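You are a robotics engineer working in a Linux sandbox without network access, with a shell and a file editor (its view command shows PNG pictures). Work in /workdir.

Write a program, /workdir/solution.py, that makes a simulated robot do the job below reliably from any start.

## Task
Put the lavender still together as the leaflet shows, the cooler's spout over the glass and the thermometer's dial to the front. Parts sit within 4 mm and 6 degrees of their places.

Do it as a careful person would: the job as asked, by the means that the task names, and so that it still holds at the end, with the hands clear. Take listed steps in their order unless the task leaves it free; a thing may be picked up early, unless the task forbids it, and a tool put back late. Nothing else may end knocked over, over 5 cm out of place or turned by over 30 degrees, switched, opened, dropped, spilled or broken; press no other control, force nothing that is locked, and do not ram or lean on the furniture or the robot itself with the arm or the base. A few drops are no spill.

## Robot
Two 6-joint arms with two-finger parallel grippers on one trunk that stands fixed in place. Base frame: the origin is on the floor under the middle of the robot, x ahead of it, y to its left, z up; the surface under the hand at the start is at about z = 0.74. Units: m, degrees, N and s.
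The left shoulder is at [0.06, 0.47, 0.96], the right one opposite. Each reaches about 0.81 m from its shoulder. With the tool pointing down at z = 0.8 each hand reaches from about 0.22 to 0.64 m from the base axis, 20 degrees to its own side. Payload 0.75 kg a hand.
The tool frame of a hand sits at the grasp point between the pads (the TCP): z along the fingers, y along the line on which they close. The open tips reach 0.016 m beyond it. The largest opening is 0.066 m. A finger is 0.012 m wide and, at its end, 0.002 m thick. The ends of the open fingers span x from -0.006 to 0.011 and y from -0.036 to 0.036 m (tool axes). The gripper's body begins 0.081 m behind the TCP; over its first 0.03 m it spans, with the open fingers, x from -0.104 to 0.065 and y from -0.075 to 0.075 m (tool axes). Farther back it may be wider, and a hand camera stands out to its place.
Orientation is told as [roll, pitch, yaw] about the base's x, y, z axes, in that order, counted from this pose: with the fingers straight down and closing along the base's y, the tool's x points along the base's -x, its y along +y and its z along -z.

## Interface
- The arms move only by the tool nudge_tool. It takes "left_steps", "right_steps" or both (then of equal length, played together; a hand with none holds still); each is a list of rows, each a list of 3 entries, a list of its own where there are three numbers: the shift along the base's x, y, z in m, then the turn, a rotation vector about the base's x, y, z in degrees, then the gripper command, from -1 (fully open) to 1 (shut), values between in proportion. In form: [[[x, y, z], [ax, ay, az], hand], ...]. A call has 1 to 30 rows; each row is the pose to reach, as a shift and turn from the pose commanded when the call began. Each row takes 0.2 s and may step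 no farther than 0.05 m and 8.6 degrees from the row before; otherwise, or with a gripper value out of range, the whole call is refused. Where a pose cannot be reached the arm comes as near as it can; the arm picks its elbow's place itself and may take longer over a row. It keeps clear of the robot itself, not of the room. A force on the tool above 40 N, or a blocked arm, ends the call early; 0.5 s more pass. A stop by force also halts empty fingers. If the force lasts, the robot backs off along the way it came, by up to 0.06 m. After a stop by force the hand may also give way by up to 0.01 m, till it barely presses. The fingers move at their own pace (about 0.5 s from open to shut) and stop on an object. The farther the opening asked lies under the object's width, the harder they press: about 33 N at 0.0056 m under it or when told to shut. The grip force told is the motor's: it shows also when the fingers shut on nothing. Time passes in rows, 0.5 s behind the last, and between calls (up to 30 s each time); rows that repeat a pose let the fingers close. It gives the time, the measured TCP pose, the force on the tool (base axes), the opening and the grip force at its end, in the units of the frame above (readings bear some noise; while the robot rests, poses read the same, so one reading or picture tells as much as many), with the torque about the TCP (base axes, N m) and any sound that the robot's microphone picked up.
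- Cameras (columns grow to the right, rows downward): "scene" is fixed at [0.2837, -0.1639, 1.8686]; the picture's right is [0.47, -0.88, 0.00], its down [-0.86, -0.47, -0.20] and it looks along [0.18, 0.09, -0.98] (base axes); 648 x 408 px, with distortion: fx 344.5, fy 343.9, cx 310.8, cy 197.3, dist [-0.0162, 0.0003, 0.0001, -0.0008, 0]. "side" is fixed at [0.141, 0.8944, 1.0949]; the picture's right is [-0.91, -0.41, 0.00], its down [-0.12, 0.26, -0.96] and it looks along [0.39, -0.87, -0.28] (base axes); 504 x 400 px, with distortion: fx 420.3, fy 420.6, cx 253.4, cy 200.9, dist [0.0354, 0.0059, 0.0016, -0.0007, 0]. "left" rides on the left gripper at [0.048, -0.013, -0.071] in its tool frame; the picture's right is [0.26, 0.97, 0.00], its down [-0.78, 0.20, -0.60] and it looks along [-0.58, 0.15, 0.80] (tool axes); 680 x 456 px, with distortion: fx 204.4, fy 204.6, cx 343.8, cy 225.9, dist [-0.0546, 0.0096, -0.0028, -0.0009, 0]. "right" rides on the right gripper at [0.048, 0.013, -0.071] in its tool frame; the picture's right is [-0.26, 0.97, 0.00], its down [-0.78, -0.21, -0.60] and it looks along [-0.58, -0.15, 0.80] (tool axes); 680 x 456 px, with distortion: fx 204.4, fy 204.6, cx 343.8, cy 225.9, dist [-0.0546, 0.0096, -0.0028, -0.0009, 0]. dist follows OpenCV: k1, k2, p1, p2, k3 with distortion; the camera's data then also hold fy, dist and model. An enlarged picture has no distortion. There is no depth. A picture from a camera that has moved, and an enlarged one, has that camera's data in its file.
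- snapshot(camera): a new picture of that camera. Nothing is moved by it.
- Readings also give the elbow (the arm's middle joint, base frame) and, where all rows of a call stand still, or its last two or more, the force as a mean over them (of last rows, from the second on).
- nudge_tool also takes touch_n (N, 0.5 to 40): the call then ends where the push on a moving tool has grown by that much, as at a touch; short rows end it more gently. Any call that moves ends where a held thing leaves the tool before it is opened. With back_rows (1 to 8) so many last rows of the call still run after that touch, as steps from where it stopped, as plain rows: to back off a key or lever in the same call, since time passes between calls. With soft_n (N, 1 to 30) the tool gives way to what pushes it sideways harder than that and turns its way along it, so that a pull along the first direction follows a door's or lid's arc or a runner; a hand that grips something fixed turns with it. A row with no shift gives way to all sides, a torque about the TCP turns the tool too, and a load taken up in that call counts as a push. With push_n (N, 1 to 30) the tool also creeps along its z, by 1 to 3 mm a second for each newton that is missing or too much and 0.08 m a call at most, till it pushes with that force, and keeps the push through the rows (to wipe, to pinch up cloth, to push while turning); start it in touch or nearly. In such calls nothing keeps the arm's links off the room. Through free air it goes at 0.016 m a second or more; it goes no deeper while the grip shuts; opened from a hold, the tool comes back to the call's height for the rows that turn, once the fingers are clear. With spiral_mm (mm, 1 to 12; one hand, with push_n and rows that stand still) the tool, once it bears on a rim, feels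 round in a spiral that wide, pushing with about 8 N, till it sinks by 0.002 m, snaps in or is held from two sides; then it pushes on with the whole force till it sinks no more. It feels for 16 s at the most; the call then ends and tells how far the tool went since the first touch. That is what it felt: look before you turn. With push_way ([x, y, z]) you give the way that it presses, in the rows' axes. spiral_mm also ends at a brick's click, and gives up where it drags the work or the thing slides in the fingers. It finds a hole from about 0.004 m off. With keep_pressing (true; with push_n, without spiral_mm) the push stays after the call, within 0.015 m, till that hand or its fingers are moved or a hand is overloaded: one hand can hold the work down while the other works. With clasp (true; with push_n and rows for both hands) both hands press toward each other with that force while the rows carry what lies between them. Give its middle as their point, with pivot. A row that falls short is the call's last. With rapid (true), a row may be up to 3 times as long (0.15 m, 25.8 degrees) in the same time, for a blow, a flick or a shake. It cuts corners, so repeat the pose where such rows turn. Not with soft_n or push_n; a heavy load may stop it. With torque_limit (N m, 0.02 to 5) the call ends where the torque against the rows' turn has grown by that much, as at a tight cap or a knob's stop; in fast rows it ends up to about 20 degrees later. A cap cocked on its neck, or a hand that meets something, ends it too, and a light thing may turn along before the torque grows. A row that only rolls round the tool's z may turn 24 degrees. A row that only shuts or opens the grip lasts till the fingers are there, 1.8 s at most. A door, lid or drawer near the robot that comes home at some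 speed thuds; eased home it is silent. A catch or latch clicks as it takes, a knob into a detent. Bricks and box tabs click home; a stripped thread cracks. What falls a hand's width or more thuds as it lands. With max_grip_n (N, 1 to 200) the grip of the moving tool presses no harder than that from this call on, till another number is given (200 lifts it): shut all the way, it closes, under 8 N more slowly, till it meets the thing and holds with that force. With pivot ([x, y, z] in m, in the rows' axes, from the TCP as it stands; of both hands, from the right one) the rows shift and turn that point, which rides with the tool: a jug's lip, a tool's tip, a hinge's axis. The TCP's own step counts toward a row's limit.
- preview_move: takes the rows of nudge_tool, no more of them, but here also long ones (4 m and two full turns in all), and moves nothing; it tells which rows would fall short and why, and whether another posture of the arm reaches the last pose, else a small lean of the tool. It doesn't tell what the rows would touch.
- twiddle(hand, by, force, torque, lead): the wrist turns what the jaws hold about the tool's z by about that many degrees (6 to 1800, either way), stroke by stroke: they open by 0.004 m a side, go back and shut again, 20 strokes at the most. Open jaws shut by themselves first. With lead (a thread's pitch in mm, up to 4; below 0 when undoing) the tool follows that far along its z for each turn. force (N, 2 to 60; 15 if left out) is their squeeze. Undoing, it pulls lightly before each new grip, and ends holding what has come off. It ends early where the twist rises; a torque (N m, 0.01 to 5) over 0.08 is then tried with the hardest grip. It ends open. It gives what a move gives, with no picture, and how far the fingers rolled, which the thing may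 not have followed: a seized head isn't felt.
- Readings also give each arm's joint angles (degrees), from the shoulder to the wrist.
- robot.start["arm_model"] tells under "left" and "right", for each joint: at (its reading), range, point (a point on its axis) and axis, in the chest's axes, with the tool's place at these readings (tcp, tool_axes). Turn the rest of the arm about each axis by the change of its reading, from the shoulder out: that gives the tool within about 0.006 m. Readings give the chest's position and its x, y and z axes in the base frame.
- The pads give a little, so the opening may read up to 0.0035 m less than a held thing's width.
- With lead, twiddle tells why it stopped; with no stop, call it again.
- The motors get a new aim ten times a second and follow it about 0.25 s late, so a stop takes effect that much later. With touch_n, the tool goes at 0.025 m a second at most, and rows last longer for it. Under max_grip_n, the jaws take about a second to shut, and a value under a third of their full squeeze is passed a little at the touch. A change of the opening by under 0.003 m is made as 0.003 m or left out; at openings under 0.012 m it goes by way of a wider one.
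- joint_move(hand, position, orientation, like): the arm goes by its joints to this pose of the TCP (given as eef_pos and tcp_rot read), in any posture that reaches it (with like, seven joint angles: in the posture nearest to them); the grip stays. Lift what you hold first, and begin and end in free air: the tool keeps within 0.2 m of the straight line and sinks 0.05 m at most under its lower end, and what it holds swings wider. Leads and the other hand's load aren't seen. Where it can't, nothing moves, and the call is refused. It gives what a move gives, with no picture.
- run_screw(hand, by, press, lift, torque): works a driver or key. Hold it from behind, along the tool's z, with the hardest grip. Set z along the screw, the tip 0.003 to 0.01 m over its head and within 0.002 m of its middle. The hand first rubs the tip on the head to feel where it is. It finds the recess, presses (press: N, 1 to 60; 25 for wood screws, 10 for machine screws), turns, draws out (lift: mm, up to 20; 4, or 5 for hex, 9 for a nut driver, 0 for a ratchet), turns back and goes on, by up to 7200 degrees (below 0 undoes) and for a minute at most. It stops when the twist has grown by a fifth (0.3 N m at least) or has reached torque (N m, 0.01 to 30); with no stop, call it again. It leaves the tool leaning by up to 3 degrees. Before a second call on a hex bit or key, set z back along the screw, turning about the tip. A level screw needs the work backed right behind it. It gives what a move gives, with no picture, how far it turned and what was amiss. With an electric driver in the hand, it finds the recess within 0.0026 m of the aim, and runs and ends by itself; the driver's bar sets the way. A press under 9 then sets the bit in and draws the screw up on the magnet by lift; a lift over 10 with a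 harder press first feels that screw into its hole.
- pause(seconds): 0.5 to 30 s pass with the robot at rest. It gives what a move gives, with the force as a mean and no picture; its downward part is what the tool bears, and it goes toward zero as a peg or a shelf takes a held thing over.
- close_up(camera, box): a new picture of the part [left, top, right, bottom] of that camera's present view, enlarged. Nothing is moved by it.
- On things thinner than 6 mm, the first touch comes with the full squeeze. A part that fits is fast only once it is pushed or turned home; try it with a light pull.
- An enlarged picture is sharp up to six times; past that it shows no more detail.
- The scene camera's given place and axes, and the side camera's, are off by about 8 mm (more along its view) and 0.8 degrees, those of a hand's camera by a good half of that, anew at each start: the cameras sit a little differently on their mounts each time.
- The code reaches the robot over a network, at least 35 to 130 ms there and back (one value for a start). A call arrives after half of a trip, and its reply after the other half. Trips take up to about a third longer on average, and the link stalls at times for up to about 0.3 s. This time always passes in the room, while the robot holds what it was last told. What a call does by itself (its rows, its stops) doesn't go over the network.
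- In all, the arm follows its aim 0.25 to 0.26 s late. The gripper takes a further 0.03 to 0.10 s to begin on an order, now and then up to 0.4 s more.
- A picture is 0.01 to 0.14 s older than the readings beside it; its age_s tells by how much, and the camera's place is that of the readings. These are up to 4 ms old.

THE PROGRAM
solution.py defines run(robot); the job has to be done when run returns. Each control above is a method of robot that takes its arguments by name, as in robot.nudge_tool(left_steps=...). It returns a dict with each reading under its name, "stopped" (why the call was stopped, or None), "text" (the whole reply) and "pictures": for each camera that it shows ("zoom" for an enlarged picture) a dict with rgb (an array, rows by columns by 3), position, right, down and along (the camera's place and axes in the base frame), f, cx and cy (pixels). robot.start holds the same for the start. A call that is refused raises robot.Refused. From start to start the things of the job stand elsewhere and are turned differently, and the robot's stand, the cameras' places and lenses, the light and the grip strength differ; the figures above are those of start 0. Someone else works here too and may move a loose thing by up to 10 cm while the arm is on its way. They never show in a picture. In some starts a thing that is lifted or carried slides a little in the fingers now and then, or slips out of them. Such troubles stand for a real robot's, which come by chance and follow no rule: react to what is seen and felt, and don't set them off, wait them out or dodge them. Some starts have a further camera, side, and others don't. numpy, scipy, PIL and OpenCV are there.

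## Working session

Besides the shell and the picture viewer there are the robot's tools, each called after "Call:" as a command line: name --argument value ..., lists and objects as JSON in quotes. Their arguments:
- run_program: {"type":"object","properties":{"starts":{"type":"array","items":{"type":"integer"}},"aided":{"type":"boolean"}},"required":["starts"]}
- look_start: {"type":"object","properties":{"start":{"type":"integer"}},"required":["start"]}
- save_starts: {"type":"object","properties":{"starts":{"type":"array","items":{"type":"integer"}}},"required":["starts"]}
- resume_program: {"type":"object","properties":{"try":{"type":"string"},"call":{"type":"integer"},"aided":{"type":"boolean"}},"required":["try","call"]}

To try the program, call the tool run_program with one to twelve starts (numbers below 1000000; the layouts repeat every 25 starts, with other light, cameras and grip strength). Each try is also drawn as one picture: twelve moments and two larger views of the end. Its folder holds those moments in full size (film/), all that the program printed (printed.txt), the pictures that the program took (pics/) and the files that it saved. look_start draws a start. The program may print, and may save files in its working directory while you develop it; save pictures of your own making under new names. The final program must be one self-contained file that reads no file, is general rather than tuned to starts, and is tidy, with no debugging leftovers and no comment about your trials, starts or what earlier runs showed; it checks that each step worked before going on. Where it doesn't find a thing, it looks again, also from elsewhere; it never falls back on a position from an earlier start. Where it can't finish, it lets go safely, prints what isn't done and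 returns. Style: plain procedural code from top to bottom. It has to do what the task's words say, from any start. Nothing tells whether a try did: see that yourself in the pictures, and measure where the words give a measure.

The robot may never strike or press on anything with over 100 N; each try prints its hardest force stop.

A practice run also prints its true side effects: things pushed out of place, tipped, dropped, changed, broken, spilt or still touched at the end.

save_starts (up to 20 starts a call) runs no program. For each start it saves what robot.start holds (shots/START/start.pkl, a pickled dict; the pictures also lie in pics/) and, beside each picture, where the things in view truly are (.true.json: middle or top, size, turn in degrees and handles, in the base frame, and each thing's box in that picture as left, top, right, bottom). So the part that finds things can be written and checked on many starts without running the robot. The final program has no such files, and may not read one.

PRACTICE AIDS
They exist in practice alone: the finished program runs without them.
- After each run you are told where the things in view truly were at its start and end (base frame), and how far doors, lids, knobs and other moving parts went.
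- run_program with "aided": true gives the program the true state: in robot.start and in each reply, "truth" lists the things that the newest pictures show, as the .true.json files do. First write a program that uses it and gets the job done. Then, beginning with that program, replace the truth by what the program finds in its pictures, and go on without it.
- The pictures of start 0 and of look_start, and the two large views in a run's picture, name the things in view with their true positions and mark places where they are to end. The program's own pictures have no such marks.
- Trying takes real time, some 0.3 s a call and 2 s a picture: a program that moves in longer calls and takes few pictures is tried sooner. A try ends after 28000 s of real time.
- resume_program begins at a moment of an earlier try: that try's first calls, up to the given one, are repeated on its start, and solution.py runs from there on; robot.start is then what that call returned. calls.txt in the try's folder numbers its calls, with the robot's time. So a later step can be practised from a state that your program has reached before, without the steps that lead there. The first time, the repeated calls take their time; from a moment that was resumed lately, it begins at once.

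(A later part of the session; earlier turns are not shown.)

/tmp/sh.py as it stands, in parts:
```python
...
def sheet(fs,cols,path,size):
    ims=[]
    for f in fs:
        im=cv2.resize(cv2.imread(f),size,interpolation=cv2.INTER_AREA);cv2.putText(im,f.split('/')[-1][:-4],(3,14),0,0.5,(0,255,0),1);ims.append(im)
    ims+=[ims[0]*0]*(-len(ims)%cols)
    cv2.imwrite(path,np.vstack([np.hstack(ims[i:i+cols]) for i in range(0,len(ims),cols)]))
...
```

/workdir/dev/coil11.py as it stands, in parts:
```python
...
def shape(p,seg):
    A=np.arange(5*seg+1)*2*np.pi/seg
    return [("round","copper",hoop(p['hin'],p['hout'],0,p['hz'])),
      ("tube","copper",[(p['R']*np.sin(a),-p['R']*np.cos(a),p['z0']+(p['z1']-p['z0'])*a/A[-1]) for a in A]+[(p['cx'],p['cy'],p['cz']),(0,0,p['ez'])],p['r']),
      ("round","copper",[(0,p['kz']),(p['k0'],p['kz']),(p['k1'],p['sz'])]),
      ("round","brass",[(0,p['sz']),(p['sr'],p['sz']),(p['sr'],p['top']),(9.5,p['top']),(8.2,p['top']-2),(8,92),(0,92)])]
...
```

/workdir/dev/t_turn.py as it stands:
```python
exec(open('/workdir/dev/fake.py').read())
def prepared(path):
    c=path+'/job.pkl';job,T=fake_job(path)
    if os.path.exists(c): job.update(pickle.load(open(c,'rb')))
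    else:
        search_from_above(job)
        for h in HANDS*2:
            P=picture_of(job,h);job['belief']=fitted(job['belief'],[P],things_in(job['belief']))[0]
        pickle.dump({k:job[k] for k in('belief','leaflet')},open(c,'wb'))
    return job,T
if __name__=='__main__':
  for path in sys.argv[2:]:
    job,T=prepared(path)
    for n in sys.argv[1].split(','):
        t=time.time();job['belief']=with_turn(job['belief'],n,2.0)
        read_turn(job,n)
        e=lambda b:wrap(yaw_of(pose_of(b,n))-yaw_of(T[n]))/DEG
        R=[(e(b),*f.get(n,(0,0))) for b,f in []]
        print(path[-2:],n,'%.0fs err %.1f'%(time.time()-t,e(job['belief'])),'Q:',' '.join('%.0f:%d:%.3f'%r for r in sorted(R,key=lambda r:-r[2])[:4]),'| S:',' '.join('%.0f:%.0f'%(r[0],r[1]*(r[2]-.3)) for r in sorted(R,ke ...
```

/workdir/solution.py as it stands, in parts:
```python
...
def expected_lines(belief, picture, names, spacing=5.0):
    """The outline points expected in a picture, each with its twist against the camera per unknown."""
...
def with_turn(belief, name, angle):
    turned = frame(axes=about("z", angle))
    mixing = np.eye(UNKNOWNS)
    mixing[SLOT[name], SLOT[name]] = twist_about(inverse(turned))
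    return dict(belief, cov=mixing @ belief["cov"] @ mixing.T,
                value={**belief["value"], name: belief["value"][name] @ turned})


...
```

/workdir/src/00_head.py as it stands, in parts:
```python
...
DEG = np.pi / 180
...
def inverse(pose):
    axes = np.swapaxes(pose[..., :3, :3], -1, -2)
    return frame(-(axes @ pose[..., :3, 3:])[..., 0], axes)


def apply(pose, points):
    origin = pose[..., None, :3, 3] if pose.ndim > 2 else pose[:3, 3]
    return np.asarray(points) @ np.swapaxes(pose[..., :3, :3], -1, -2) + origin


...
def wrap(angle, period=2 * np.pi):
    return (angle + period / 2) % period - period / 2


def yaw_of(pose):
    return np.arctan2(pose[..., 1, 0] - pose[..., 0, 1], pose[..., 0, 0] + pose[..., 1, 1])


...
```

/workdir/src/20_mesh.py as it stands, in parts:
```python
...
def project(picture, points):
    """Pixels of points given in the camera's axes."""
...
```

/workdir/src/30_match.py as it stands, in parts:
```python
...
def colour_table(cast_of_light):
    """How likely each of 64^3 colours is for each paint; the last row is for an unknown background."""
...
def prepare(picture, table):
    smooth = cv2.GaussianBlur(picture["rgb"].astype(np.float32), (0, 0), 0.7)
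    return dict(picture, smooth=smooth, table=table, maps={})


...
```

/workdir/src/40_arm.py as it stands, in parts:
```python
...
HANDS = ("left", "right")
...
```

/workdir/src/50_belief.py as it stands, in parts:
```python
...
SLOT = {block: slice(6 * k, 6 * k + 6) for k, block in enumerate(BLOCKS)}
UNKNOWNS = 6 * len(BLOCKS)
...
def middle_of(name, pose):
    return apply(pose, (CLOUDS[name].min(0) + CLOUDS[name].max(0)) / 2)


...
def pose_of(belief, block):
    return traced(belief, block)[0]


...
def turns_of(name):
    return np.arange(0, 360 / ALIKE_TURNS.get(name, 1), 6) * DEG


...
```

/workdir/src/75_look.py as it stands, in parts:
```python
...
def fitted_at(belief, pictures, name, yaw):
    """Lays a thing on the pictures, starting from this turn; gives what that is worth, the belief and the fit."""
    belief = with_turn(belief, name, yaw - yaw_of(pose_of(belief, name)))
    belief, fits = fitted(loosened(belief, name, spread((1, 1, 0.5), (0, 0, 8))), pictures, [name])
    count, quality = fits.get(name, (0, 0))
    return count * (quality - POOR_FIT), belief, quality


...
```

```bash
cd /workdir; cat src/60_plan.py src/70_move.py
```

```text
# ---------------------------------------------------------------- choosing grasps and ways

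UP = np.array([0.0, 0.0, 1.0])
PAD = np.array([4, 0, 5]) * MM
GRIP_AXES = {"z": np.eye(3), "y": about("x", -np.pi / 2), "x": about("y", -np.pi / 2), "faces": about("z", np.pi / 2)}

# Where a part is held: a point (mm) and the axis through it, how far from that the pads meet, the width between
# them and the opening to come with (mm), the least, best and most tilt of the tool from the axis (degrees), and
# how far short of the point the pads stay (mm).
Grip = namedtuple("Grip", "centre axis offset width opening tilts short", defaults=[0])
GRIPS = {
    "burner": [Grip((0, 0, 19), "z", 0, 49.6, 66, (0, 30, 70))],
    "glass": [Grip((0, 0, 35), "z", 0, 44, 64, (0, 30, 70))],
    "stove": [Grip((0, 0, 50), "z", 45.2, 3.6, 22, (-30, 10, 30))],
    "pedestal": [Grip((0, 0, 61), "z", 0, 56, 66, (0, 30, 70))],
    "pot": [Grip((0, 0, 81), "z", 0, 56, 66, (0, 30, 70))],
    "bucket": [Grip((0, 0, 73), "z", 42.7, 2.3, 22, (-30, 10, 30))],
    "column": [Grip((0, 0, 35), "z", 0, 55.6, 66, (0, 30, 70))],
    "coil": [Grip((0, 0, 96), "z", 0, 22, 42, (0, 30, 70))],
    "sieve": [Grip((0, 0, 53), "z", 0, 11.8, 32, (0, 40, 80))],
    "dome": [Grip((0, 0, 79), "z", 0, 22, 42, (0, 40, 70))],
    "pipe": [Grip((0, -72, 137.3), "y", 0, 11.8, 32, (40, 90, 140))],
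    "dial": [Grip((0, 0, 60), "faces", 0, 12.4, 30, (0, 45, 90)), Grip((-1, 0, 60.8), "x", 0, 31.8, 46, (0, 30, 90))],
    "rest": [Grip((0, 0, 84), "z", 0, 32, 52, (0, 35, 70))],
}
FALLEN_GRIPS = {
    "stove": [Grip((0, 0, 7), "z", 45.2, 3.6, 22, (150, 170, 210))],
    "pedestal": [Grip((0, 0, 9), "z", 0, 56, 66, (50, 130, 180))],
    "pot": [Grip((0, 0, 81), "z", 27.2, 1.5, 20, (-60, 0, 60))],
    "coil": [Grip((0, 0, 45), "z", 0, 53, 66, (20, 50, 130))],
    "sieve": [Grip((0, 0, 16), "z", 0, 47, 64, (20, 50, 180))],
    "pipe": [Grip((0, 0, 116), "z", 0, 17.8, 36, (20, 50, 90)), Grip((0, -170, 60), "z", 0, 11.8, 30, (20, 50, 90))],
    "dial": [Grip((-6.8, 0, 60.8), "x", 0, 31.8, 46, (0, 30, 70)),
             Grip((6.8, 0, 60.8), "x", 0, 31.8, 46, (110, 150, 180))],
}

# A pose at which a part is taken or left, what it stands on there, the lifts (mm) from which it goes in and at
# which it is clear of all, and how far beside it to aim (mm).
Stop = namedtuple("Stop", "pose support entry clear aside", defaults=[(0, 0)])
Move = namedtuple("Move", "cost hand grip grasp start goal")

# How far a way may bulge: up, toward the shoulder, outward round it, and with the tool swung aside.
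DETOURS = list(product((0, 0.03, 0.06, 0.1, 0.15, 0.2, 0.27), (0, 0.05, 0.11, 0.16, 0.21), (0, 0.07, 0.14), [0]))
LEVEL_DETOURS = list(product([0], np.arange(0, 0.26, 0.05), (0, 0.05, 0.1, 0.15), (0, -0.03, 0.03, -0.06, 0.06)))


def is_upright(belief, name):
    return pose_of(belief, name)[2, 2] > 0.9


def grips_for(belief, name):
    """A part that has fallen over may be taken from any side, and with the very tips of the fingers."""
    if is_upright(belief, name):
        return GRIPS[name]
    grips = [grip if grip.offset or name == "pipe" else grip._replace(tilts=(20, 50, 180)) for grip in GRIPS[name][:1]]
    grips += FALLEN_GRIPS.get(name, [])
    return grips + [grip._replace(short=6.5) for grip in grips if grip.width < 25 and not grip.offset]


def grasps_of(grip):
    """Tool poses in a part's frame (azimuths x other choices) and what speaks against each."""
    least, best, most = grip.tilts
    tilts, flips = (grid.ravel() for grid in np.meshgrid(np.arange(least, most + 1, 5 + 5 * (most > 90)), (0, 180)))
    azimuths = np.arange(0, 360, 180 if grip.axis == "faces" else 10)
    axes = GRIP_AXES[grip.axis] @ aimed(azimuths[:, None] * DEG, tilts * DEG)
    pads = np.array(grip.centre) * MM + grip.offset * MM * axes[..., 1]
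    axes = axes @ about("z", flips * DEG)
    return frame(pads - axes @ (PAD + UP * grip.short * MM), axes), ((tilts - best) / 45) ** 2 + 0.2 * grip.short


def way_out(tool):
    """The way in which open fingers leave a part: as nearly upward as their plane allows."""
    closing = tool[..., :3, 1]
    return unit(UP - closing * closing[..., 2:] - 0.3 * tool[..., :3, 2])


def shifted(pose, shift):
    return frame(shift) @ pose


def balls_at(poses, balls):
    centres = apply(poses, balls[:, :3])
    return np.concatenate([centres, np.broadcast_to(balls[:, 3:], centres.shape[:-1] + (1,))], -1)


def with_load(belief, name):
    """A thing and what stands on it and goes with it."""
    return [other for other in things_in(belief) if name and name in (other, belief["parent"][other])]


def cloud_of(belief, names, axes=np.eye(4)):
    """The points of these things, in the given frame."""
    return np.concatenate([apply(inverse(axes) @ pose_of(belief, name), CLOUDS[name]) for name in names])


def room_without(job, name):
    """What there is to keep clear of."""
    belief = job["belief"]
    others = [other for other in things_in(belief) if other not in with_load(belief, name)]
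    return cKDTree(cloud_of(belief, others) if others else np.zeros((1, 3)), 64), job["leaflet"]


def gaps(room, balls, floor=TABLE):
    """How far each ball is from the things, the table, the leaning leaflet and the robot's own stand."""
    tree, leaflet = room
    x, y, z, radius = np.moveaxis(balls, -1, 0)
    return np.min([tree.query(balls[..., :3], eps=0.1, distance_upper_bound=0.095)[0], z - floor,
                   np.max([leaflet + 0.3 * (z - TABLE) - x, 0.05 - y, z - TABLE - 0.35], 0),
                   np.maximum(x - 0.2, z - 0.83),
                   np.maximum(np.hypot(x - 0.06, np.abs(y) - 0.47) - 0.1, z - 1.03)], 0) - radius


def strain(joints):
    """A cost that grows toward the ends of the joints' useful ranges."""
    margin = np.minimum(joints - LOWEST, HIGHEST - joints) / DEG
    cost = 2 * np.exp(-np.abs(margin) / 10).sum(-1) + 0.25 * (joints[..., 3] ** 2 + 0.5 * joints[..., 5] ** 2)
    stretch = np.clip((55 * DEG - joints[..., 2]) / (12 * DEG), 0, None) ** 2
    return np.where((margin > 0).all(-1), cost + stretch, np.inf)


def crowding(gap, least, enough):
    return np.where(gap > least, 4 * np.clip((enough - gap) / (enough - least), 0, 1) ** 2, np.inf)


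def station_cost(job, hand, room, tools, opening, width, lift):
    """What speaks against working at these tool poses, coming by way_out and lifting straight up."""
    stations = np.stack([tools] + [shifted(tools, way_out(tools) * back) for back in (0.02, 0.045)]
                        + [shifted(tools, UP * lift)], -3)
    joints = joints_to_reach(job["belief"], hand, stations)
    cost = strain(joints).max(-1)
    cost[np.abs(joints - joints[..., :1, :]).max((-1, -2)) > 60 * DEG] = np.inf
    balls = np.r_[hand_balls(hand, width)[:2 * len(FINGER_BALLS)], hand_balls(hand, opening)]
    cost[(tools[..., 2, :3] @ balls[:, :3].T + tools[..., 2, 3:] - balls[:, 3]).min(-1) < TABLE - 0.001] = np.inf
    open_to = np.isfinite(cost)
    balls = balls_at(stations[open_to], balls), arm_balls(hand, joints[open_to])[..., 9:, :]
    gap = gaps(room, np.concatenate(balls, -2)).min(-2)
    fingers = 4 * len(FINGER_BALLS)
    cost[open_to] += crowding(gap[:, :fingers].min(-1), -0.001, 0.012) + crowding(gap[:, fingers:].min(-1), 0.007, 0.03)
    return cost


def self_cost(cloud, grip, grasps):
    """What speaks against these grasps on account of the part's own shape."""
    balls, fingers = hand_balls("right", grip.opening * MM), 2 * len(FINGER_BALLS)
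    balls = np.r_[balls, balls[fingers:] * (1, -1, 1, 1)]
    centres = apply(grasps.reshape(-1, 4, 4), balls[:, :3])
    gap = cKDTree(cloud).query(centres, distance_upper_bound=0.06)[0] - balls[:, 3]
    cost = crowding(gap[:, :fingers].min(1), 0.0005, 0.003) + crowding(gap[:, fingers:].min(1), 0.005, 0.015)
    return cost.reshape(grasps.shape[:2])


def swing_cost(name, pose, grasps):
    """What speaks against grasps in which a lying part's weight would swing it round the pads."""
    tools = pose @ grasps
    levers = (np.cross(middle_of(name, pose) - tools[..., :3, 3], UP) * tools[..., :3, 1]).sum(-1)
    return 150 * np.clip(WEIGHTS[name] * np.abs(levers) - 0.025, 0, None) * (pose[2, 2] < 0.9)


def grasp_costs(job, name, stops):
    """For each grip and hand: the grasps, and what speaks against each of them at each stop."""
    belief, room = job["belief"], room_without(job, name)
    cloud = cloud_of(belief, with_load(belief, name), pose_of(belief, name))
    for grip in grips_for(belief, name):
        grasps, cost = grasps_of(grip)
        cost = (cost + self_cost(cloud, grip, grasps)) / 2
        alike = 1 if grip.axis != "z" else len(grasps) if name in ROUND else ALIKE_TURNS.get(name, 1)
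        widths = grip.opening * MM, grip.width * MM
        for hand in HANDS:
            yield hand, grip, grasps, alike, np.array([
                cost + station_cost(job, hand, room, stop.pose @ grasps, *widths, stop.clear * MM + 0.01)
                + swing_cost(name, stop.pose, grasps) for stop in stops])


def moves_between(job, name, start, goal):
    """The hands and grasps that take a part from start to goal, or to a pose that looks the same; the best first."""
    moves = []
    for hand, grip, grasps, alike, (taking, giving) in grasp_costs(job, name, (start, goal)):
        for steps in range(0, len(grasps), len(grasps) // alike):
            end = goal.pose @ frame(axes=about("z", 2 * np.pi * steps / len(grasps)))
            twist = np.linalg.norm(turn_of(end[:3, :3] @ start.pose[:3, :3].T))
            total = (taking + np.roll(giving, -steps, 0)).ravel() + 0.3 * twist ** 2
            moves += [Move(total[k], hand, grip, grasps.reshape(-1, 4, 4)[k], start, goal._replace(pose=end))
                      for k in np.argsort(total)[:12] if np.isfinite(total[k])]
    return sorted(moves, key=lambda move: move.cost)


def joint_lines(belief, hand, start, end, detour, count=33):
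    """Two ways between joint readings, by a detour: one turns the tool evenly, the other the wrist's joints."""
    parts = np.linspace(0, 1, count)[:, None]
    eased, bulge = 0.5 - 0.5 * np.cos(np.pi * parts), np.sin(np.pi * parts)
    tools = tool_at(belief, hand, np.array([start, end]))
    wrists = tools[:, :3, 3] - WRIST * tools[:, :3, 2] - SHOULDER[hand]
    ends = np.c_[wrists[:, 2], np.hypot(wrists[:, 0], wrists[:, 1]), np.arctan2(wrists[:, 1], wrists[:, 0]), (0, 0)]
    detour = np.multiply(detour, (1, -1, 2.5 if hand == "left" else -2.5, 10))
    height, radius, swing, aside = (ends[0] + eased * (ends[1] - ends[0]) + bulge * detour).T
    wrists = SHOULDER[hand] + np.c_[radius * np.cos(swing), radius * np.sin(swing), height]
    axes = about("z", aside) @ turn(eased * turn_of(tools[1, :3, :3] @ tools[0, :3, :3].T)) @ tools[0, :3, :3]
    even = joints_to_reach(belief, hand, frame(wrists + WRIST * axes[..., 2], axes))
    even[0], even[-1] = start, end
    return even, np.c_[even[:, :3], start[3:] + eased * (end[3:] - start[3:])]


def best_way(job, hand, start, end, name=None, grasp=None):
    """Joint readings along a clear way between these two, with the named thing held by this grasp; or None."""
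    belief, room, balls = job["belief"], room_without(job, name), hand_balls(hand, job["opening"][hand])
    if name:
        points = cloud_of(belief, with_load(belief, name), pose_of(belief, name) @ grasp)
        points = points[np.unique(np.floor(points / 0.014), axis=0, return_index=True)[1]]
        balls = np.r_[balls, np.c_[points, np.full(len(points), 0.004)]]
    detours = LEVEL_DETOURS if name == "rest" else DETOURS
    best, best_cost = None, np.inf
    for length, detour in sorted((np.abs(detour).sum(), detour) for detour in detours):
        for joints in joint_lines(belief, hand, start, end, detour) if 4 * length < best_cost else ():
            beyond = np.maximum(LOWEST - joints, joints - HIGHEST).max(-1)
            steps, tools = np.abs(np.diff(joints, axis=0)), tool_at(belief, hand, joints)
            ups = (tools @ inverse(grasp))[:, 2, :3] if name else np.zeros((2, 3))
            tipping = np.linalg.norm(ups - ups[0], axis=1).max()
            cost = 4 * length + 0.2 * steps.sum() + 8 * tipping
            if beyond.max() > max(beyond[0], beyond[-1], 0) + 0.01 or steps.max() > 20 * DEG or cost >= best_cost:
                continue
            moving = np.concatenate([balls_at(tools, balls), arm_balls(hand, joints)[:, 7:]], 1)
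            gap, height = gaps(room, moving, 0).min(1), (moving[..., 2] - moving[..., 3]).min(1) - TABLE
            away = [np.linalg.norm(tools[:, :3, 3] - tools[k, :3, 3], axis=1) for k in (0, -1)]
            wanted = np.minimum(0.045, np.minimum(gap[0] + 0.35 * away[0], gap[-1] + 0.35 * away[1]))
            cost += 150 * (wanted - gap).max()
            clear = (gap > np.minimum(0.012, wanted - 0.004)) & (height > min(height[0], height[-1], 0.04) - 0.004)
            if clear.all() and cost < best_cost:
                best, best_cost = joints, cost
    return best


# ---------------------------------------------------------------- moving the arms

FULL_OPENING = 0.066


class Mishap(Exception):
    """A step did not go as planned."""


def take_in(job, reply):
    for hand in HANDS:
        axes = Rotation.from_euler("xyz", reply[hand + "_tcp_rot"], degrees=True).as_matrix() @ POINTING_DOWN
        joints = joints_for(hand, frame(reply[hand + "_eef_pos"], axes))
        job["belief"] = after_move(job["belief"], hand, joints, reply[hand + "_width"])


def resting_command(job, hand, joints):
    """The command under which the soft joints rest at these readings, and the friction's reach around it."""
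    sag, band = give_of(hand, joints, job["load"][hand])
    return joints - sag + job["trim"][hand], band


def jump(job, hand, joints):
    """Goes by the robot's own joint move, which also sets the pose that later rows count from."""
    job["command"][hand] = resting_command(job, hand, joints)[0]
    tool = linkage(hand, job["command"][hand])[0]
    angles = Rotation.from_matrix(tool[:3, :3] @ POINTING_DOWN).as_euler("xyz", degrees=True)
    take_in(job, job["robot"].joint_move(hand=hand, position=tool[:3, 3].tolist(), orientation=angles.tolist(),
                                         like=np.insert(COUNTING[hand] * joints / DEG, 2, 0).tolist()))


def stride(hand, joints):
    """The length of each step between joint values, a turn counting as the way of a point 0.3 m out."""
    tools = linkage(hand, joints)[0]
    turns = turn_of(tools[1:, :3, :3] @ tools[:-1, :3, :3].transpose(0, 2, 1))
    return np.maximum(np.linalg.norm(np.diff(tools[:, :3, 3], axis=0), axis=1), 0.3 * np.linalg.norm(turns, axis=1))


def forget(job, name):
    """Gives up the place of a thing, so that it will be searched for."""
    job["belief"] = without(job["belief"], *with_load(job["belief"], name))
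    job["on rest"] = [other for other in job["on rest"] if other != name]
    job["done"] = [other for other in job["done"] if other in job["belief"]["value"]]


def check_hold(job, hand, stopped):
    """Makes sure that what the hand took is still between its fingers."""
    name, width = job["held"][hand], job["belief"]["width"][hand]
    if name and ("left the tool" in stopped or width < max(0.4 * job["grip width"], job["grip width"] - 0.005)):
        job["held"][hand], job["load"][hand] = None, 0
        forget(job, name)
        raise Mishap(f"the {name} slipped out of the fingers")


def play(job, hand, commands, **options):
    """Sends joint commands as rows, with more rows between where a step would be too long."""
    commands = np.r_[[job["command"][hand]], commands]
    rows = np.concatenate([np.linspace(commands[k], commands[k + 1], 2 + int(length / 0.04))[1:]
                           for k, length in enumerate(stride(hand, commands))])
    grip = 1 - 2 * job["opening"][hand] / FULL_OPENING
    for batch in np.array_split(rows, -(-len(rows) // 30)):
        start = linkage(hand, job["command"][hand])[0]
        steps = [[(tool[:3, 3] - start[:3, 3]).tolist(), (turn_of(tool[:3, :3] @ start[:3, :3].T) / DEG).tolist(), grip]
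                 for tool in linkage(hand, batch)[0]]
        reply = job["robot"].nudge_tool(**{hand + "_steps": steps}, **options)
        job["command"][hand] = batch[-1]
        take_in(job, reply)
        short = "out of reach" in reply["text"] or np.abs(job["belief"]["joints"][hand] - batch[-1]).max() > 7 * DEG
        stopped = reply["stopped"] or "short of its aim" * bool(short)
        if stopped:
            jump(job, hand, job["belief"]["joints"][hand])
        check_hold(job, hand, stopped)
        if stopped:
            raise Mishap(f"the {hand} arm was {stopped}")


def follow(job, hand, way, pace):
    """Goes along joint readings, easing in and out, and leads each joint by its friction."""
    lengths = np.r_[0, np.cumsum(stride(hand, way) + 1e-9)]
    marks = lengths[-1] * (0.5 - 0.5 * np.cos(np.linspace(0, np.pi, 3 + int(1.57 * lengths[-1] / pace))))
    joints = np.stack([np.interp(marks, lengths, column) for column in way.T], 1)
    heading = np.tanh((joints - joints[np.maximum(np.arange(len(joints)) - 3, 0)]) / (0.15 * DEG))
    resting, band = resting_command(job, hand, joints)
    leading = resting + 0.95 * band * heading
    play(job, hand, np.r_[leading[1:], leading[-1:], leading[-1:], resting[-1:]])


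def glide(job, hand, goal, pace=0.008):
    """Moves the tool along a straight line."""
    start, parts = pose_of(job["belief"], hand + " tool"), np.linspace(0, 1, 9)[:, None]
    axes = turn(parts * turn_of(goal[:3, :3] @ start[:3, :3].T)) @ start[:3, :3]
    way = joints_to_reach(job["belief"], hand, frame(start[:3, 3] + parts * (goal[:3, 3] - start[:3, 3]), axes))
    if (np.maximum(LOWEST - way, way - HIGHEST) > 8 * DEG).any() or np.abs(np.diff(way, axis=0)).max() > 30 * DEG:
        raise Mishap(f"the {hand} arm cannot go straight there")
    follow(job, hand, way, pace)


def travel(job, hand, joints):
    """Goes by a clear way to these joint readings."""
    belief, name = job["belief"], job["held"][hand]
    way = best_way(job, hand, belief["joints"][hand], joints, name, inverse(belief["value"][name]) if name else None)
    if way is None:
        raise Mishap(f"the {hand} arm has no clear way")
    follow(job, hand, way, 0.028 if name else 0.038)


def miss_of(job, hand, goal, points):
    """How far these points of the tool are from where they should be: sideways, and too high."""
    miss = apply(pose_of(job["belief"], hand + " tool"), points) - apply(goal, points)
    return np.linalg.norm(miss[:, :2], axis=1).max(), miss[np.abs(miss[:, 2]).argmax(), 2]


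def settle(job, hand, goal, points, sideways, upright, tries=6):
    """Coaxes the sticking joints till these points of the tool are in place; tells whether they are."""
    for attempt in range(tries + 1):
        aside, above = miss_of(job, hand, goal, points)
        there = aside < sideways * (1 + 0.1 * attempt) and abs(above) < upright * (1 + 0.1 * attempt)
        if there or attempt == tries:
            return there
        target = joints_to_reach(job["belief"], hand, goal)
        error = target - job["belief"]["joints"][hand]
        job["trim"][hand] = np.clip(job["trim"][hand] + 0.3 * error, -1.5 * DEG, 1.5 * DEG)
        resting, band = resting_command(job, hand, target)
        push = resting + np.clip(4.5 * error, -0.85 * band, 0.85 * band)
        play(job, hand, [push, push, resting])


def set_opening(job, hand, opening, **options):
    job["opening"][hand] = opening
    play(job, hand, [job["command"][hand]] * 5, **options)


def parked_joints(hand):
    """Over the robot's own stand, out of the scene camera's view of the table, with an eye on the board."""
    inward = -1 if hand == "left" else 1
    return joints_for(hand, frame(SHOULDER[hand] + (0.11, 0.26 * inward, 0.1), aimed(35 * DEG * inward, 48 * DEG)))


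def is_parked(job, hand):
    return np.abs(job["belief"]["joints"][hand] - parked_joints(hand)).max() < 5 * DEG


def park(job, hand):
    if not is_parked(job, hand):
        travel(job, hand, parked_joints(hand))
        if job["opening"][hand] < FULL_OPENING:
            set_opening(job, hand, FULL_OPENING)


def stand_clear(job):
    for hand in HANDS:
        park(job, hand)
```

```bash
cd /workdir; cat dev/t_turn2.py | head -50; ls runs/*/log.pkl | tr '\n' ' '
```

```text
exec(open('/workdir/dev/t_turn.py').read().split("\nif __name__")[0])
for path in sys.argv[1:]:
    job,T=prepared(path);n='coil'
    job['belief']=with_turn(job['belief'],n,2.0);b0=None
    read_turn(job,n);P=job['pictures']
    e=lambda b:wrap(yaw_of(pose_of(b,n))-yaw_of(T[n]))/DEG
    out=[]
    for b,f in sorted(job['trials'],key=lambda t:-t[1][n][0]*(t[1][n][1]-.3))[:3]:
        s='%.0f'%e(b)
        for k in range(5):
            b,f=fitted(loosened(b,n,spread((.5,.5,.5),(0,0,8))),P,[n])
            if k in(0,2,4): s+='>%.0f'%e(b)
        out.append(s+' (%.3f)'%f[n][1])
    print(path[-2:],*out,flush=True)
runs/014_start0/log.pkl runs/015_start0/log.pkl runs/015_start11/log.pkl runs/015_start3/log.pkl runs/016_start0/log.pkl runs/016_start11/log.pkl runs/016_start3/log.pkl runs/016_start5/log.pkl runs/017_start1/log.pkl runs/017_start22/log.pkl runs/017_start3/log.pkl runs/017_start8/log.pkl runs/020_start26/log.pkl runs/020_start27/log.pkl runs/020_start28/log.pkl runs/020_start29/log.pkl runs/020_start31/log.pkl runs/020_start32/log.pkl runs/020_start34/log.pkl runs/020_start35/log.pkl runs/020_start37/log.pkl runs/020_start38/log.pkl runs/020_start43/log.pkl runs/020_start47/log.pkl runs/022_start27/log.pkl runs/022_start31/log.pkl runs/022_start38/log.pkl runs/022_start47/log.pkl runs/023_start30/log.pkl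 runs/023_start33/log.pkl runs/023_start39/log.pkl runs/023_start40/log.pkl runs/023_start41/log.pkl runs/023_start42/log.pkl runs/023_start44/log.pkl runs/023_start45/log.pkl runs/023_start46/log.pkl runs/023_start48/log.pkl runs/023_start49/log.pkl runs/023_start61/log.pkl runs/027_start62/log.pkl runs/027_start63/log.pkl runs/027_start64/log.pkl runs/027_start65/log.pkl runs/027_start66/log.pkl runs/027_start67/log.pkl runs/027_start68/log.pkl runs/027_start69/log.pkl runs/027_start70/log.pkl runs/027_start71/log.pkl runs/027_start72/log.pkl runs/027_start73/log.pkl runs/028_start74/log.pkl runs/028_start75/log.pkl runs/028_start76/log.pkl runs/028_start77/log.pkl runs/028_start78/log.pkl runs/028_start79/log.pkl runs/028_start80/log.pkl runs/028_start81/log.pkl runs/028_start82/log.pkl runs/028_start83/log.pkl runs/028_start84/log.pkl runs/028_start85/log.pkl runs/029_start86/log.pkl runs/029_start87/log.pkl runs/029_start88/log.pkl runs/029_start89/log.pkl runs/032_start110/log.pkl runs/032_start28/log.pkl runs/032_start86/log.pkl runs/032_start90/log.pkl 
```

```bash
cd /workdir; cat > dev/t_seated.py <<'E'
exec(open('/workdir/dev/base.py').read())
def load(r):
    D=pickle.load(open(r+'/log.pkl','rb'))
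    files=[(f,json.load(open(f))) for f in sorted(glob.glob(r+'/pics/*.json')) if 'true' not in f]
    tables={c:colour_table(t) for c,t in D['tints'].items()}
    def pic(l):
        for f,j in files:
            if np.allclose(j['position'],l[1]['position']) and abs(j['f']-l[1]['f'])<1e-6 and abs(j['cx']-l[1]['cx'])<1e-6 and j.get('age_s')==l[1].get('age_s'):
                return prepare(dict(l[1],rgb=cv2.imread(f[:-5]+'.png')[...,::-1].copy(),file=f[:-5]+'.png'),tables[l[1]['camera']])
    return D['looks'],pic
def triples(L):
    for k in range(len(L)-2):
        if [l[1]['camera'] for l in L[k:k+3]]==['left','right','scene'] and L[k+2][0]-L[k][0]==2 and 'coil' in L[k][2]['value']: yield L[k:k+3]
def read(b,P,n):
    trials=[fitted_at(b,P,n,y) for y in turns_of(n)]
    _,t,q=max(trials,key=lambda e:e[0])
    for _ in range(6): _,t,q=fitted_at(b,P,n,yaw_of(pose_of(t,n)))
    return t,q,trials
if __name__=='__main__':
  for r in sys.argv[1:]:
    L,pic=load(r);out=[]
    T=[t for t in triples(L) if pose_of(t[0][2],'coil')[2,3]>0.8]
    for t in T[:1]+T[1:][-1:]:
        b=dict(t[2][3],cov=t[2][2]['cov'].astype(float));P=[pic(l) for l in t];y=(t[2][6]['coil']['yaw']+90)*DEG
        e=lambda b:wrap(yaw_of(pose_of(b,'coil'))-y)/DEG
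        t0=time.time();nb,q,tr=read(b,P,'coil')
        out.append('look%d true %.0f before %.0f after %.0f q%.2f (%.0fs)'%(t[0][0],y/DEG,e(b),e(nb),q,time.time()-t0))
    print(r,*out,sep=' | ',flush=True)
E
(timeout 550 python3 dev/t_seated.py runs/029_* runs/032_* > /tmp/a.txt 2>&1 &  OLD=1 timeout 550 python3 dev/t_seated.py runs/028_* > /tmp/b.txt 2>&1; wait); cat /tmp/a.txt /tmp/b.txt
```

```text
runs/029_start86 | look503 true 0 before -1 after 138 q0.59 (7s) | look552 true 0 before -2 after 150 q0.81 (7s)
runs/029_start87 | look306 true -1 before 0 after 125 q0.64 (7s) | look355 true -1 before -0 after 117 q0.80 (7s)
runs/029_start88 | look396 true 1 before -1 after 174 q0.55 (8s) | look468 true 1 before -2 after 158 q0.83 (8s)
runs/029_start89 | look287 true 1 before 1 after 164 q0.64 (7s) | look336 true 1 before 1 after -140 q0.81 (7s)
runs/032_start110 | look234 true -6 before 5 after 7 q0.00 (7s) | look289 true -6 before 3 after 157 q0.79 (7s)
runs/032_start28 | look237 true -1 before 1 after 44 q0.63 (8s) | look292 true -1 before 0 after -166 q0.81 (8s)
runs/032_start86 | look253 true 0 before -1 after 98 q0.53 (7s) | look308 true 0 before -1 after 172 q0.82 (8s)
runs/032_start90
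runs/028_start74 | look213 true -4 before 2 after 3 q0.83 (8s) | look387 true 2 before -2 after 135 q0.84 (7s)
runs/028_start75 | look218 true -3 before 3 after -2 q0.81 (6s) | look397 true -2 before -1 after -7 q0.81 (8s)
runs/028_start76 | look249 true 1 before -2 after -5 q0.85 (8s) | look461 true 0 before -3 after 174 q0.84 (7s)
runs/028_start77 | look241 true -2 before -1 after -153 q0.77 (9s) | look451 true -1 before 1 after 121 q0.80 (8s)
runs/028_start78 | look258 true 1 before -0 after 28 q0.81 (8s) | look334 true 1 before -1 after 129 q0.84 (8s)
runs/028_start79 | look283 true -2 before -2 after -148 q0.79 (6s) | look441 true -2 before -2 after 101 q0.82 (8s)
runs/028_start80
runs/028_start81 | look230 true 0 before -2 after -4 q0.83 (8s) | look463 true 0 before -3 after -6 q0.82 (8s)
runs/028_start82 | look280 true 1 before -1 after -20 q0.76 (6s) | look438 true 1 before -2 after 149 q0.77 (7s)
runs/028_start83 | look245 true -1 before 1 after 135 q0.80 (8s) | look313 true -1 before 1 after -8 q0.79 (9s)
runs/028_start84 | look241 true -7 before 4 after 171 q0.86 (7s) | look395 true -2 before 0 after 9 q0.77 (8s)
runs/028_start85 | look245 true -3 before 4 after 125 q0.82 (7s) | look438 true -3 before 5 after -113 q0.82 (8s)
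```

```bash
cd /workdir; md5sum solution.py; cat > dev/v_coil.py <<'E'
exec(open('/workdir/dev/t_seated.py').read().split("\nif __name__")[0])
ims=[]
for r in sys.argv[1:]:
    L,pic=load(r)
    T=[t for t in triples(L) if pose_of(t[0][2],'coil')[2,3]<0.8 and 'column' in t[0][2]['value'] and pose_of(t[0][2],'column')[2,3]>0.85]
    if not T: print(r,'none');continue
    t=T[-1];k=[l[0] for l in L].index(t[2][0])
    b=dict(t[2][3],cov=t[2][2]['cov'].astype(float));y=(t[2][6]['coil']['yaw']+90)*DEG
    print(r,[l[0] for l in t],pose_of(b,'coil')[:3,3],y/DEG)
    b=L[k+1][2];b=dict(b,cov=b['cov'].astype(float));print('  read',yaw_of(pose_of(b,'coil'))/DEG)
    for l in t+L[k+1:k+3]:
        P=pic(l);bb=dict(l[3],cov=b['cov']) if l not in t else dict(t[2][3],value={**t[2][3]['value'],'coil':b['value']['coil']},cov=b['cov'])
        bb=with_turn(bb,'coil',y-yaw_of(pose_of(bb,'coil')))
        ln=expected_lines(bb,P,['coil'],3)
        if ln is None: ims.append(cv2.resize(P['rgb'][...,::-1],(340,340)));continue
        c=(ln['pixel'].min(0)+ln['pixel'].max(0))/2;h=np.ptp(ln['pixel'],axis=0).max()*0.6;s=170/h
        im=cv2.warpAffine(P['rgb'][...,::-1].copy(),np.array([[s,0,170-s*c[0]],[0,s,170-s*c[1]]]),(340,340),flags=cv2.INTER_CUBIC)
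        for u in (ln['pixel']-c)*s+170: cv2.circle(im,(int(u[0]*16),int(u[1]*16)),10,(0,255,0),-1,cv2.LINE_AA,4)
        cv2.putText(im,'%s %s'%(r[-3:],l[1]['camera']),(3,14),0,0.5,(255,0,0),1)
        ims.append(im)
sheet(ims,5,'/tmp/sheet.png')
E
OLD=1 python3 dev/v_coil.py runs/028_start74 runs/028_start85 runs/028_start84 runs/027_start72
```

```text
972cc3b011ca512f4888b509dbf04481  solution.py
runs/028_start74 [311, 312, 313] [ 0.52 -0.32  0.74] 1.0
  read 1.583824117656973
runs/028_start85 [185, 186, 187] [ 0.36 -0.35  0.74] 26.0
  read 25.41927849664546
runs/028_start84 [284, 285, 286] [ 0.31 -0.02  0.74] -42.0
  read -38.65198757085324
runs/027_start72 [173, 174, 175] [ 0.52 -0.32  0.74] 39.0
  read 37.79496755639135
```

View /tmp/sheet.png

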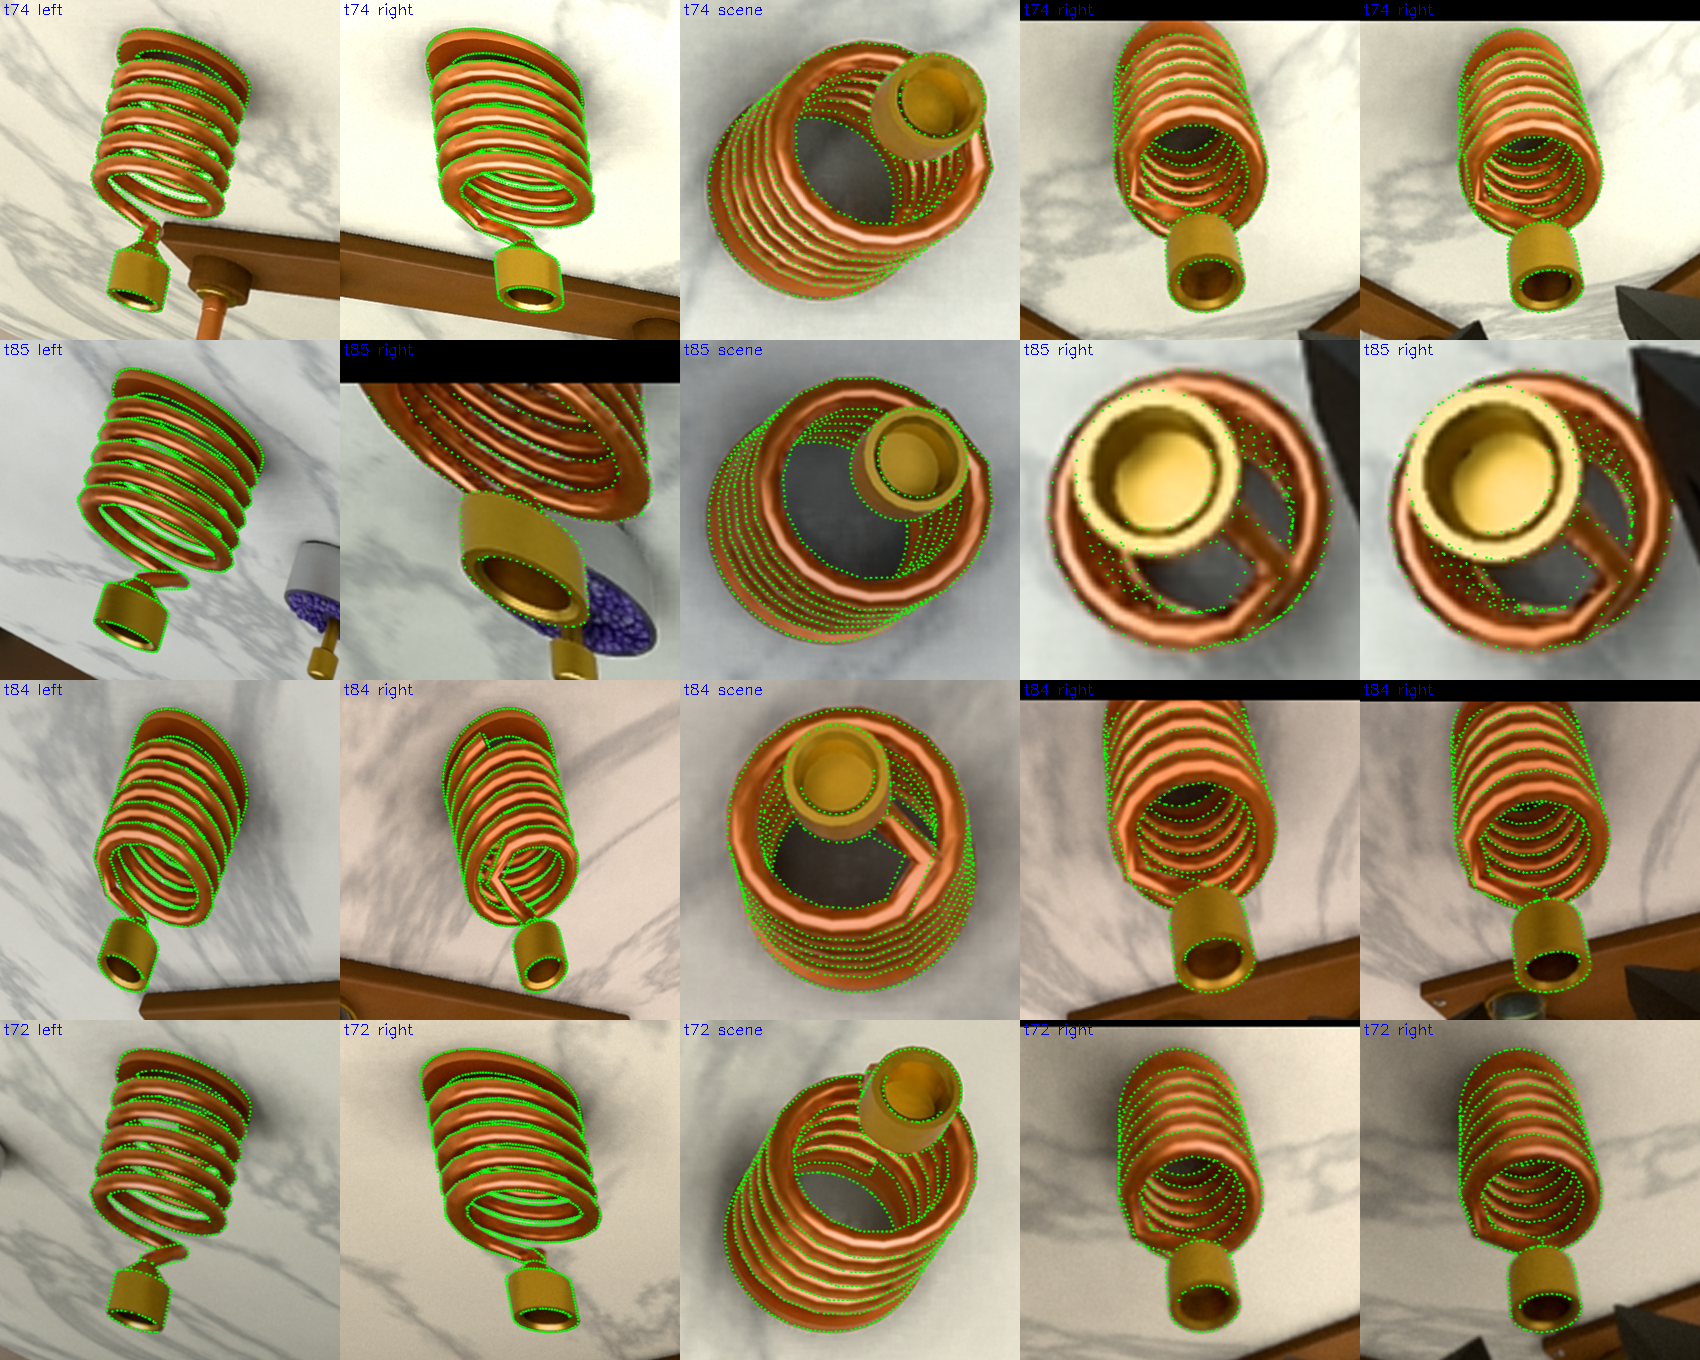

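```bash
cd /workdir; cat > dev/c_held.py <<'E'
# collects coil cases: table triples and held pairs
exec(open('/workdir/dev/t_seated.py').read().split("\nif __name__")[0])
def slim(b,cov):
    cov=cov.astype(float)
    if cov.shape[0]>UNKNOWNS:
        k=SLOT['scene camera'].stop;keep=np.r_[0:k,k+6:cov.shape[0]];cov=cov[np.ix_(keep,keep)]
    return dict(b,cov=cov,value={k:v for k,v in b['value'].items() if k!='side camera'})
cases=[]
for r in sorted(glob.glob('/workdir/runs/0[23]*/log.pkl')):
    r=r[:-8]
    try: L,pic=load(r)
    except Exception as e: print(r,e);continue
    light=lambda P:{k:v for k,v in P.items() if k not in('rgb','smooth','table','maps')}
    D=pickle.load(open(r+'/log.pkl','rb'))
    def add(kind,ls,b):
        Ps=[pic(l) for l in ls]
        if all(P is not None for P in Ps) and 'coil' in ls[-1][6]:
            cases.append(dict(run=r[14:],kind=kind,n=ls[0][0],pics=[light(P) for P in Ps],tints=D['tints'],belief=b,truth=ls[-1][6]['coil'],held=ls[0][4]))
    for k in range(len(L)-3):
        a,b=L[k:k+2]
        if 'coil' in a[4].values() and b[4]==a[4] and b[0]==a[0]+1 and {a[1]['camera'],b[1]['camera']}==set(HANDS) and a[4][a[1]['camera']]=='coil':
            p=pose_of(b[3],'coil')[:3,3]
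            if p[2]>0.9 and abs(p[0]-0.53)<0.03 and abs(p[1]+0.085)<0.03: add('held',[a,b],slim(b[3],L[k+2][2]['cov']))
    for t in triples(L):
        if pose_of(t[0][2],'coil')[2,3]<0.8 and t[0][5] in('column','coil') and pose_of(t[0][2],'coil')[2,2]>0.9:
            P=t[2][1];c=project(P,apply(inverse(pose_of(t[2][3],'scene camera')),middle_of('coil',pose_of(t[2][3],'coil'))))
            if np.abs(c-(324,204)).max()<60: add('table',t,slim(t[2][3],t[2][2]['cov']))
pickle.dump(cases,open('/workdir/dev/coil_cases.pkl','wb'))
from collections import Counter
print(Counter(c['kind'] for c in cases),len({c['run'] for c in cases}))
E
time python3 dev/c_held.py
cat > dev/v_held.py <<'E'
exec(open('/workdir/dev/base.py').read())
C=pickle.load(open('/workdir/dev/coil_cases.pkl','rb'));_T={}
def pics_of(c):
    out=[]
    for P in c['pics']:
        key=c['run'],P['camera']
        if key not in _T: _T[key]=colour_table(c['tints'][P['camera']])
        out.append(prepare(dict(P,rgb=cv2.imread(P['file'])[...,::-1].copy()),_T[key]))
    if len(_T)>12: _T.clear()
    return out
def crop(b,P,label='',S=340,dots=True):
    ln=expected_lines(b,P,['coil'],3)
    if ln is None: return cv2.resize(P['rgb'][...,::-1],(S,S))
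    c=(ln['pixel'].min(0)+ln['pixel'].max(0))/2;h=np.ptp(ln['pixel'],axis=0).max()*0.6;s=S/2/h
    im=cv2.warpAffine(P['rgb'][...,::-1].copy(),np.array([[s,0,S/2-s*c[0]],[0,s,S/2-s*c[1]]]),(S,S),flags=cv2.INTER_CUBIC)
    for u in (ln['pixel']-c)*s+S/2 if dots else (): cv2.circle(im,(int(u[0]*16),int(u[1]*16)),8,(0,255,0),-1,cv2.LINE_AA,4)
    cv2.putText(im,label+' '+P['camera'],(3,14),0,0.5,(255,0,0),1);return im
def true_yaw(c): return (c['truth']['yaw']+90)*DEG
def err(c,b): return wrap(yaw_of(pose_of(b,'coil'))-true_yaw(c))/DEG
if __name__=='__main__':
    H=[c for c in C if c['kind']=='held'];ims=[]
    for c in H[::len(H)//10][:10]:
        ims+=[crop(c['belief'],P,'%s %.0f'%(c['run'][-3:],err(c,c['belief'])),dots=False) for P in pics_of(c)]
    sheet(ims[0:10:2]+ims[1:10:2]+ims[10::2]+ims[11::2],5,'/tmp/sheet.png')
    print(np.round([err(c,c['belief']) for c in H]))
E
python3 dev/v_held.py
```

```text
Counter({'held': 132, 'table': 61}) 46
[ 2.  3.  1.  2.  2.  3.  2.  2.  2.  2.  4.  4. -2. -2. -2. -1.  1.  1.  1. -2. -2. -4. -3. -2. -1. -1. -0.  2.  3.  2.  3.  4.  4. -1.  0.  2.  2.  0.  1. -0.  1.  2.  2.  1. -1.  0.  1.  1. -2.
 -1. -1. -0.  1.  1.  2.  2.  2.  1.  1.  2.  3.  3.  3. -0. -1. -1.  0.  1. -1. -1. -0. -0.  1.  1. -2. -1.  3.  3.  4.  4. -1. -3. -2. -3. -3. -3.  2.  2.  2.  2.  1.  2.  2.  1. -1. -1.  1.  2.
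 -1.  1.  0. -1. -1.  2.  2.  1.  1. -2. -2.  1.  0.  4.  6.  3.  3.  3.  1.  3.  0.  0.  0. -0. -2. -2. -1. -1.  7.  7.  1.  1.  0.  0.]
real	1m33.815s
user	1m18.519s
sys	0m3.703s
```

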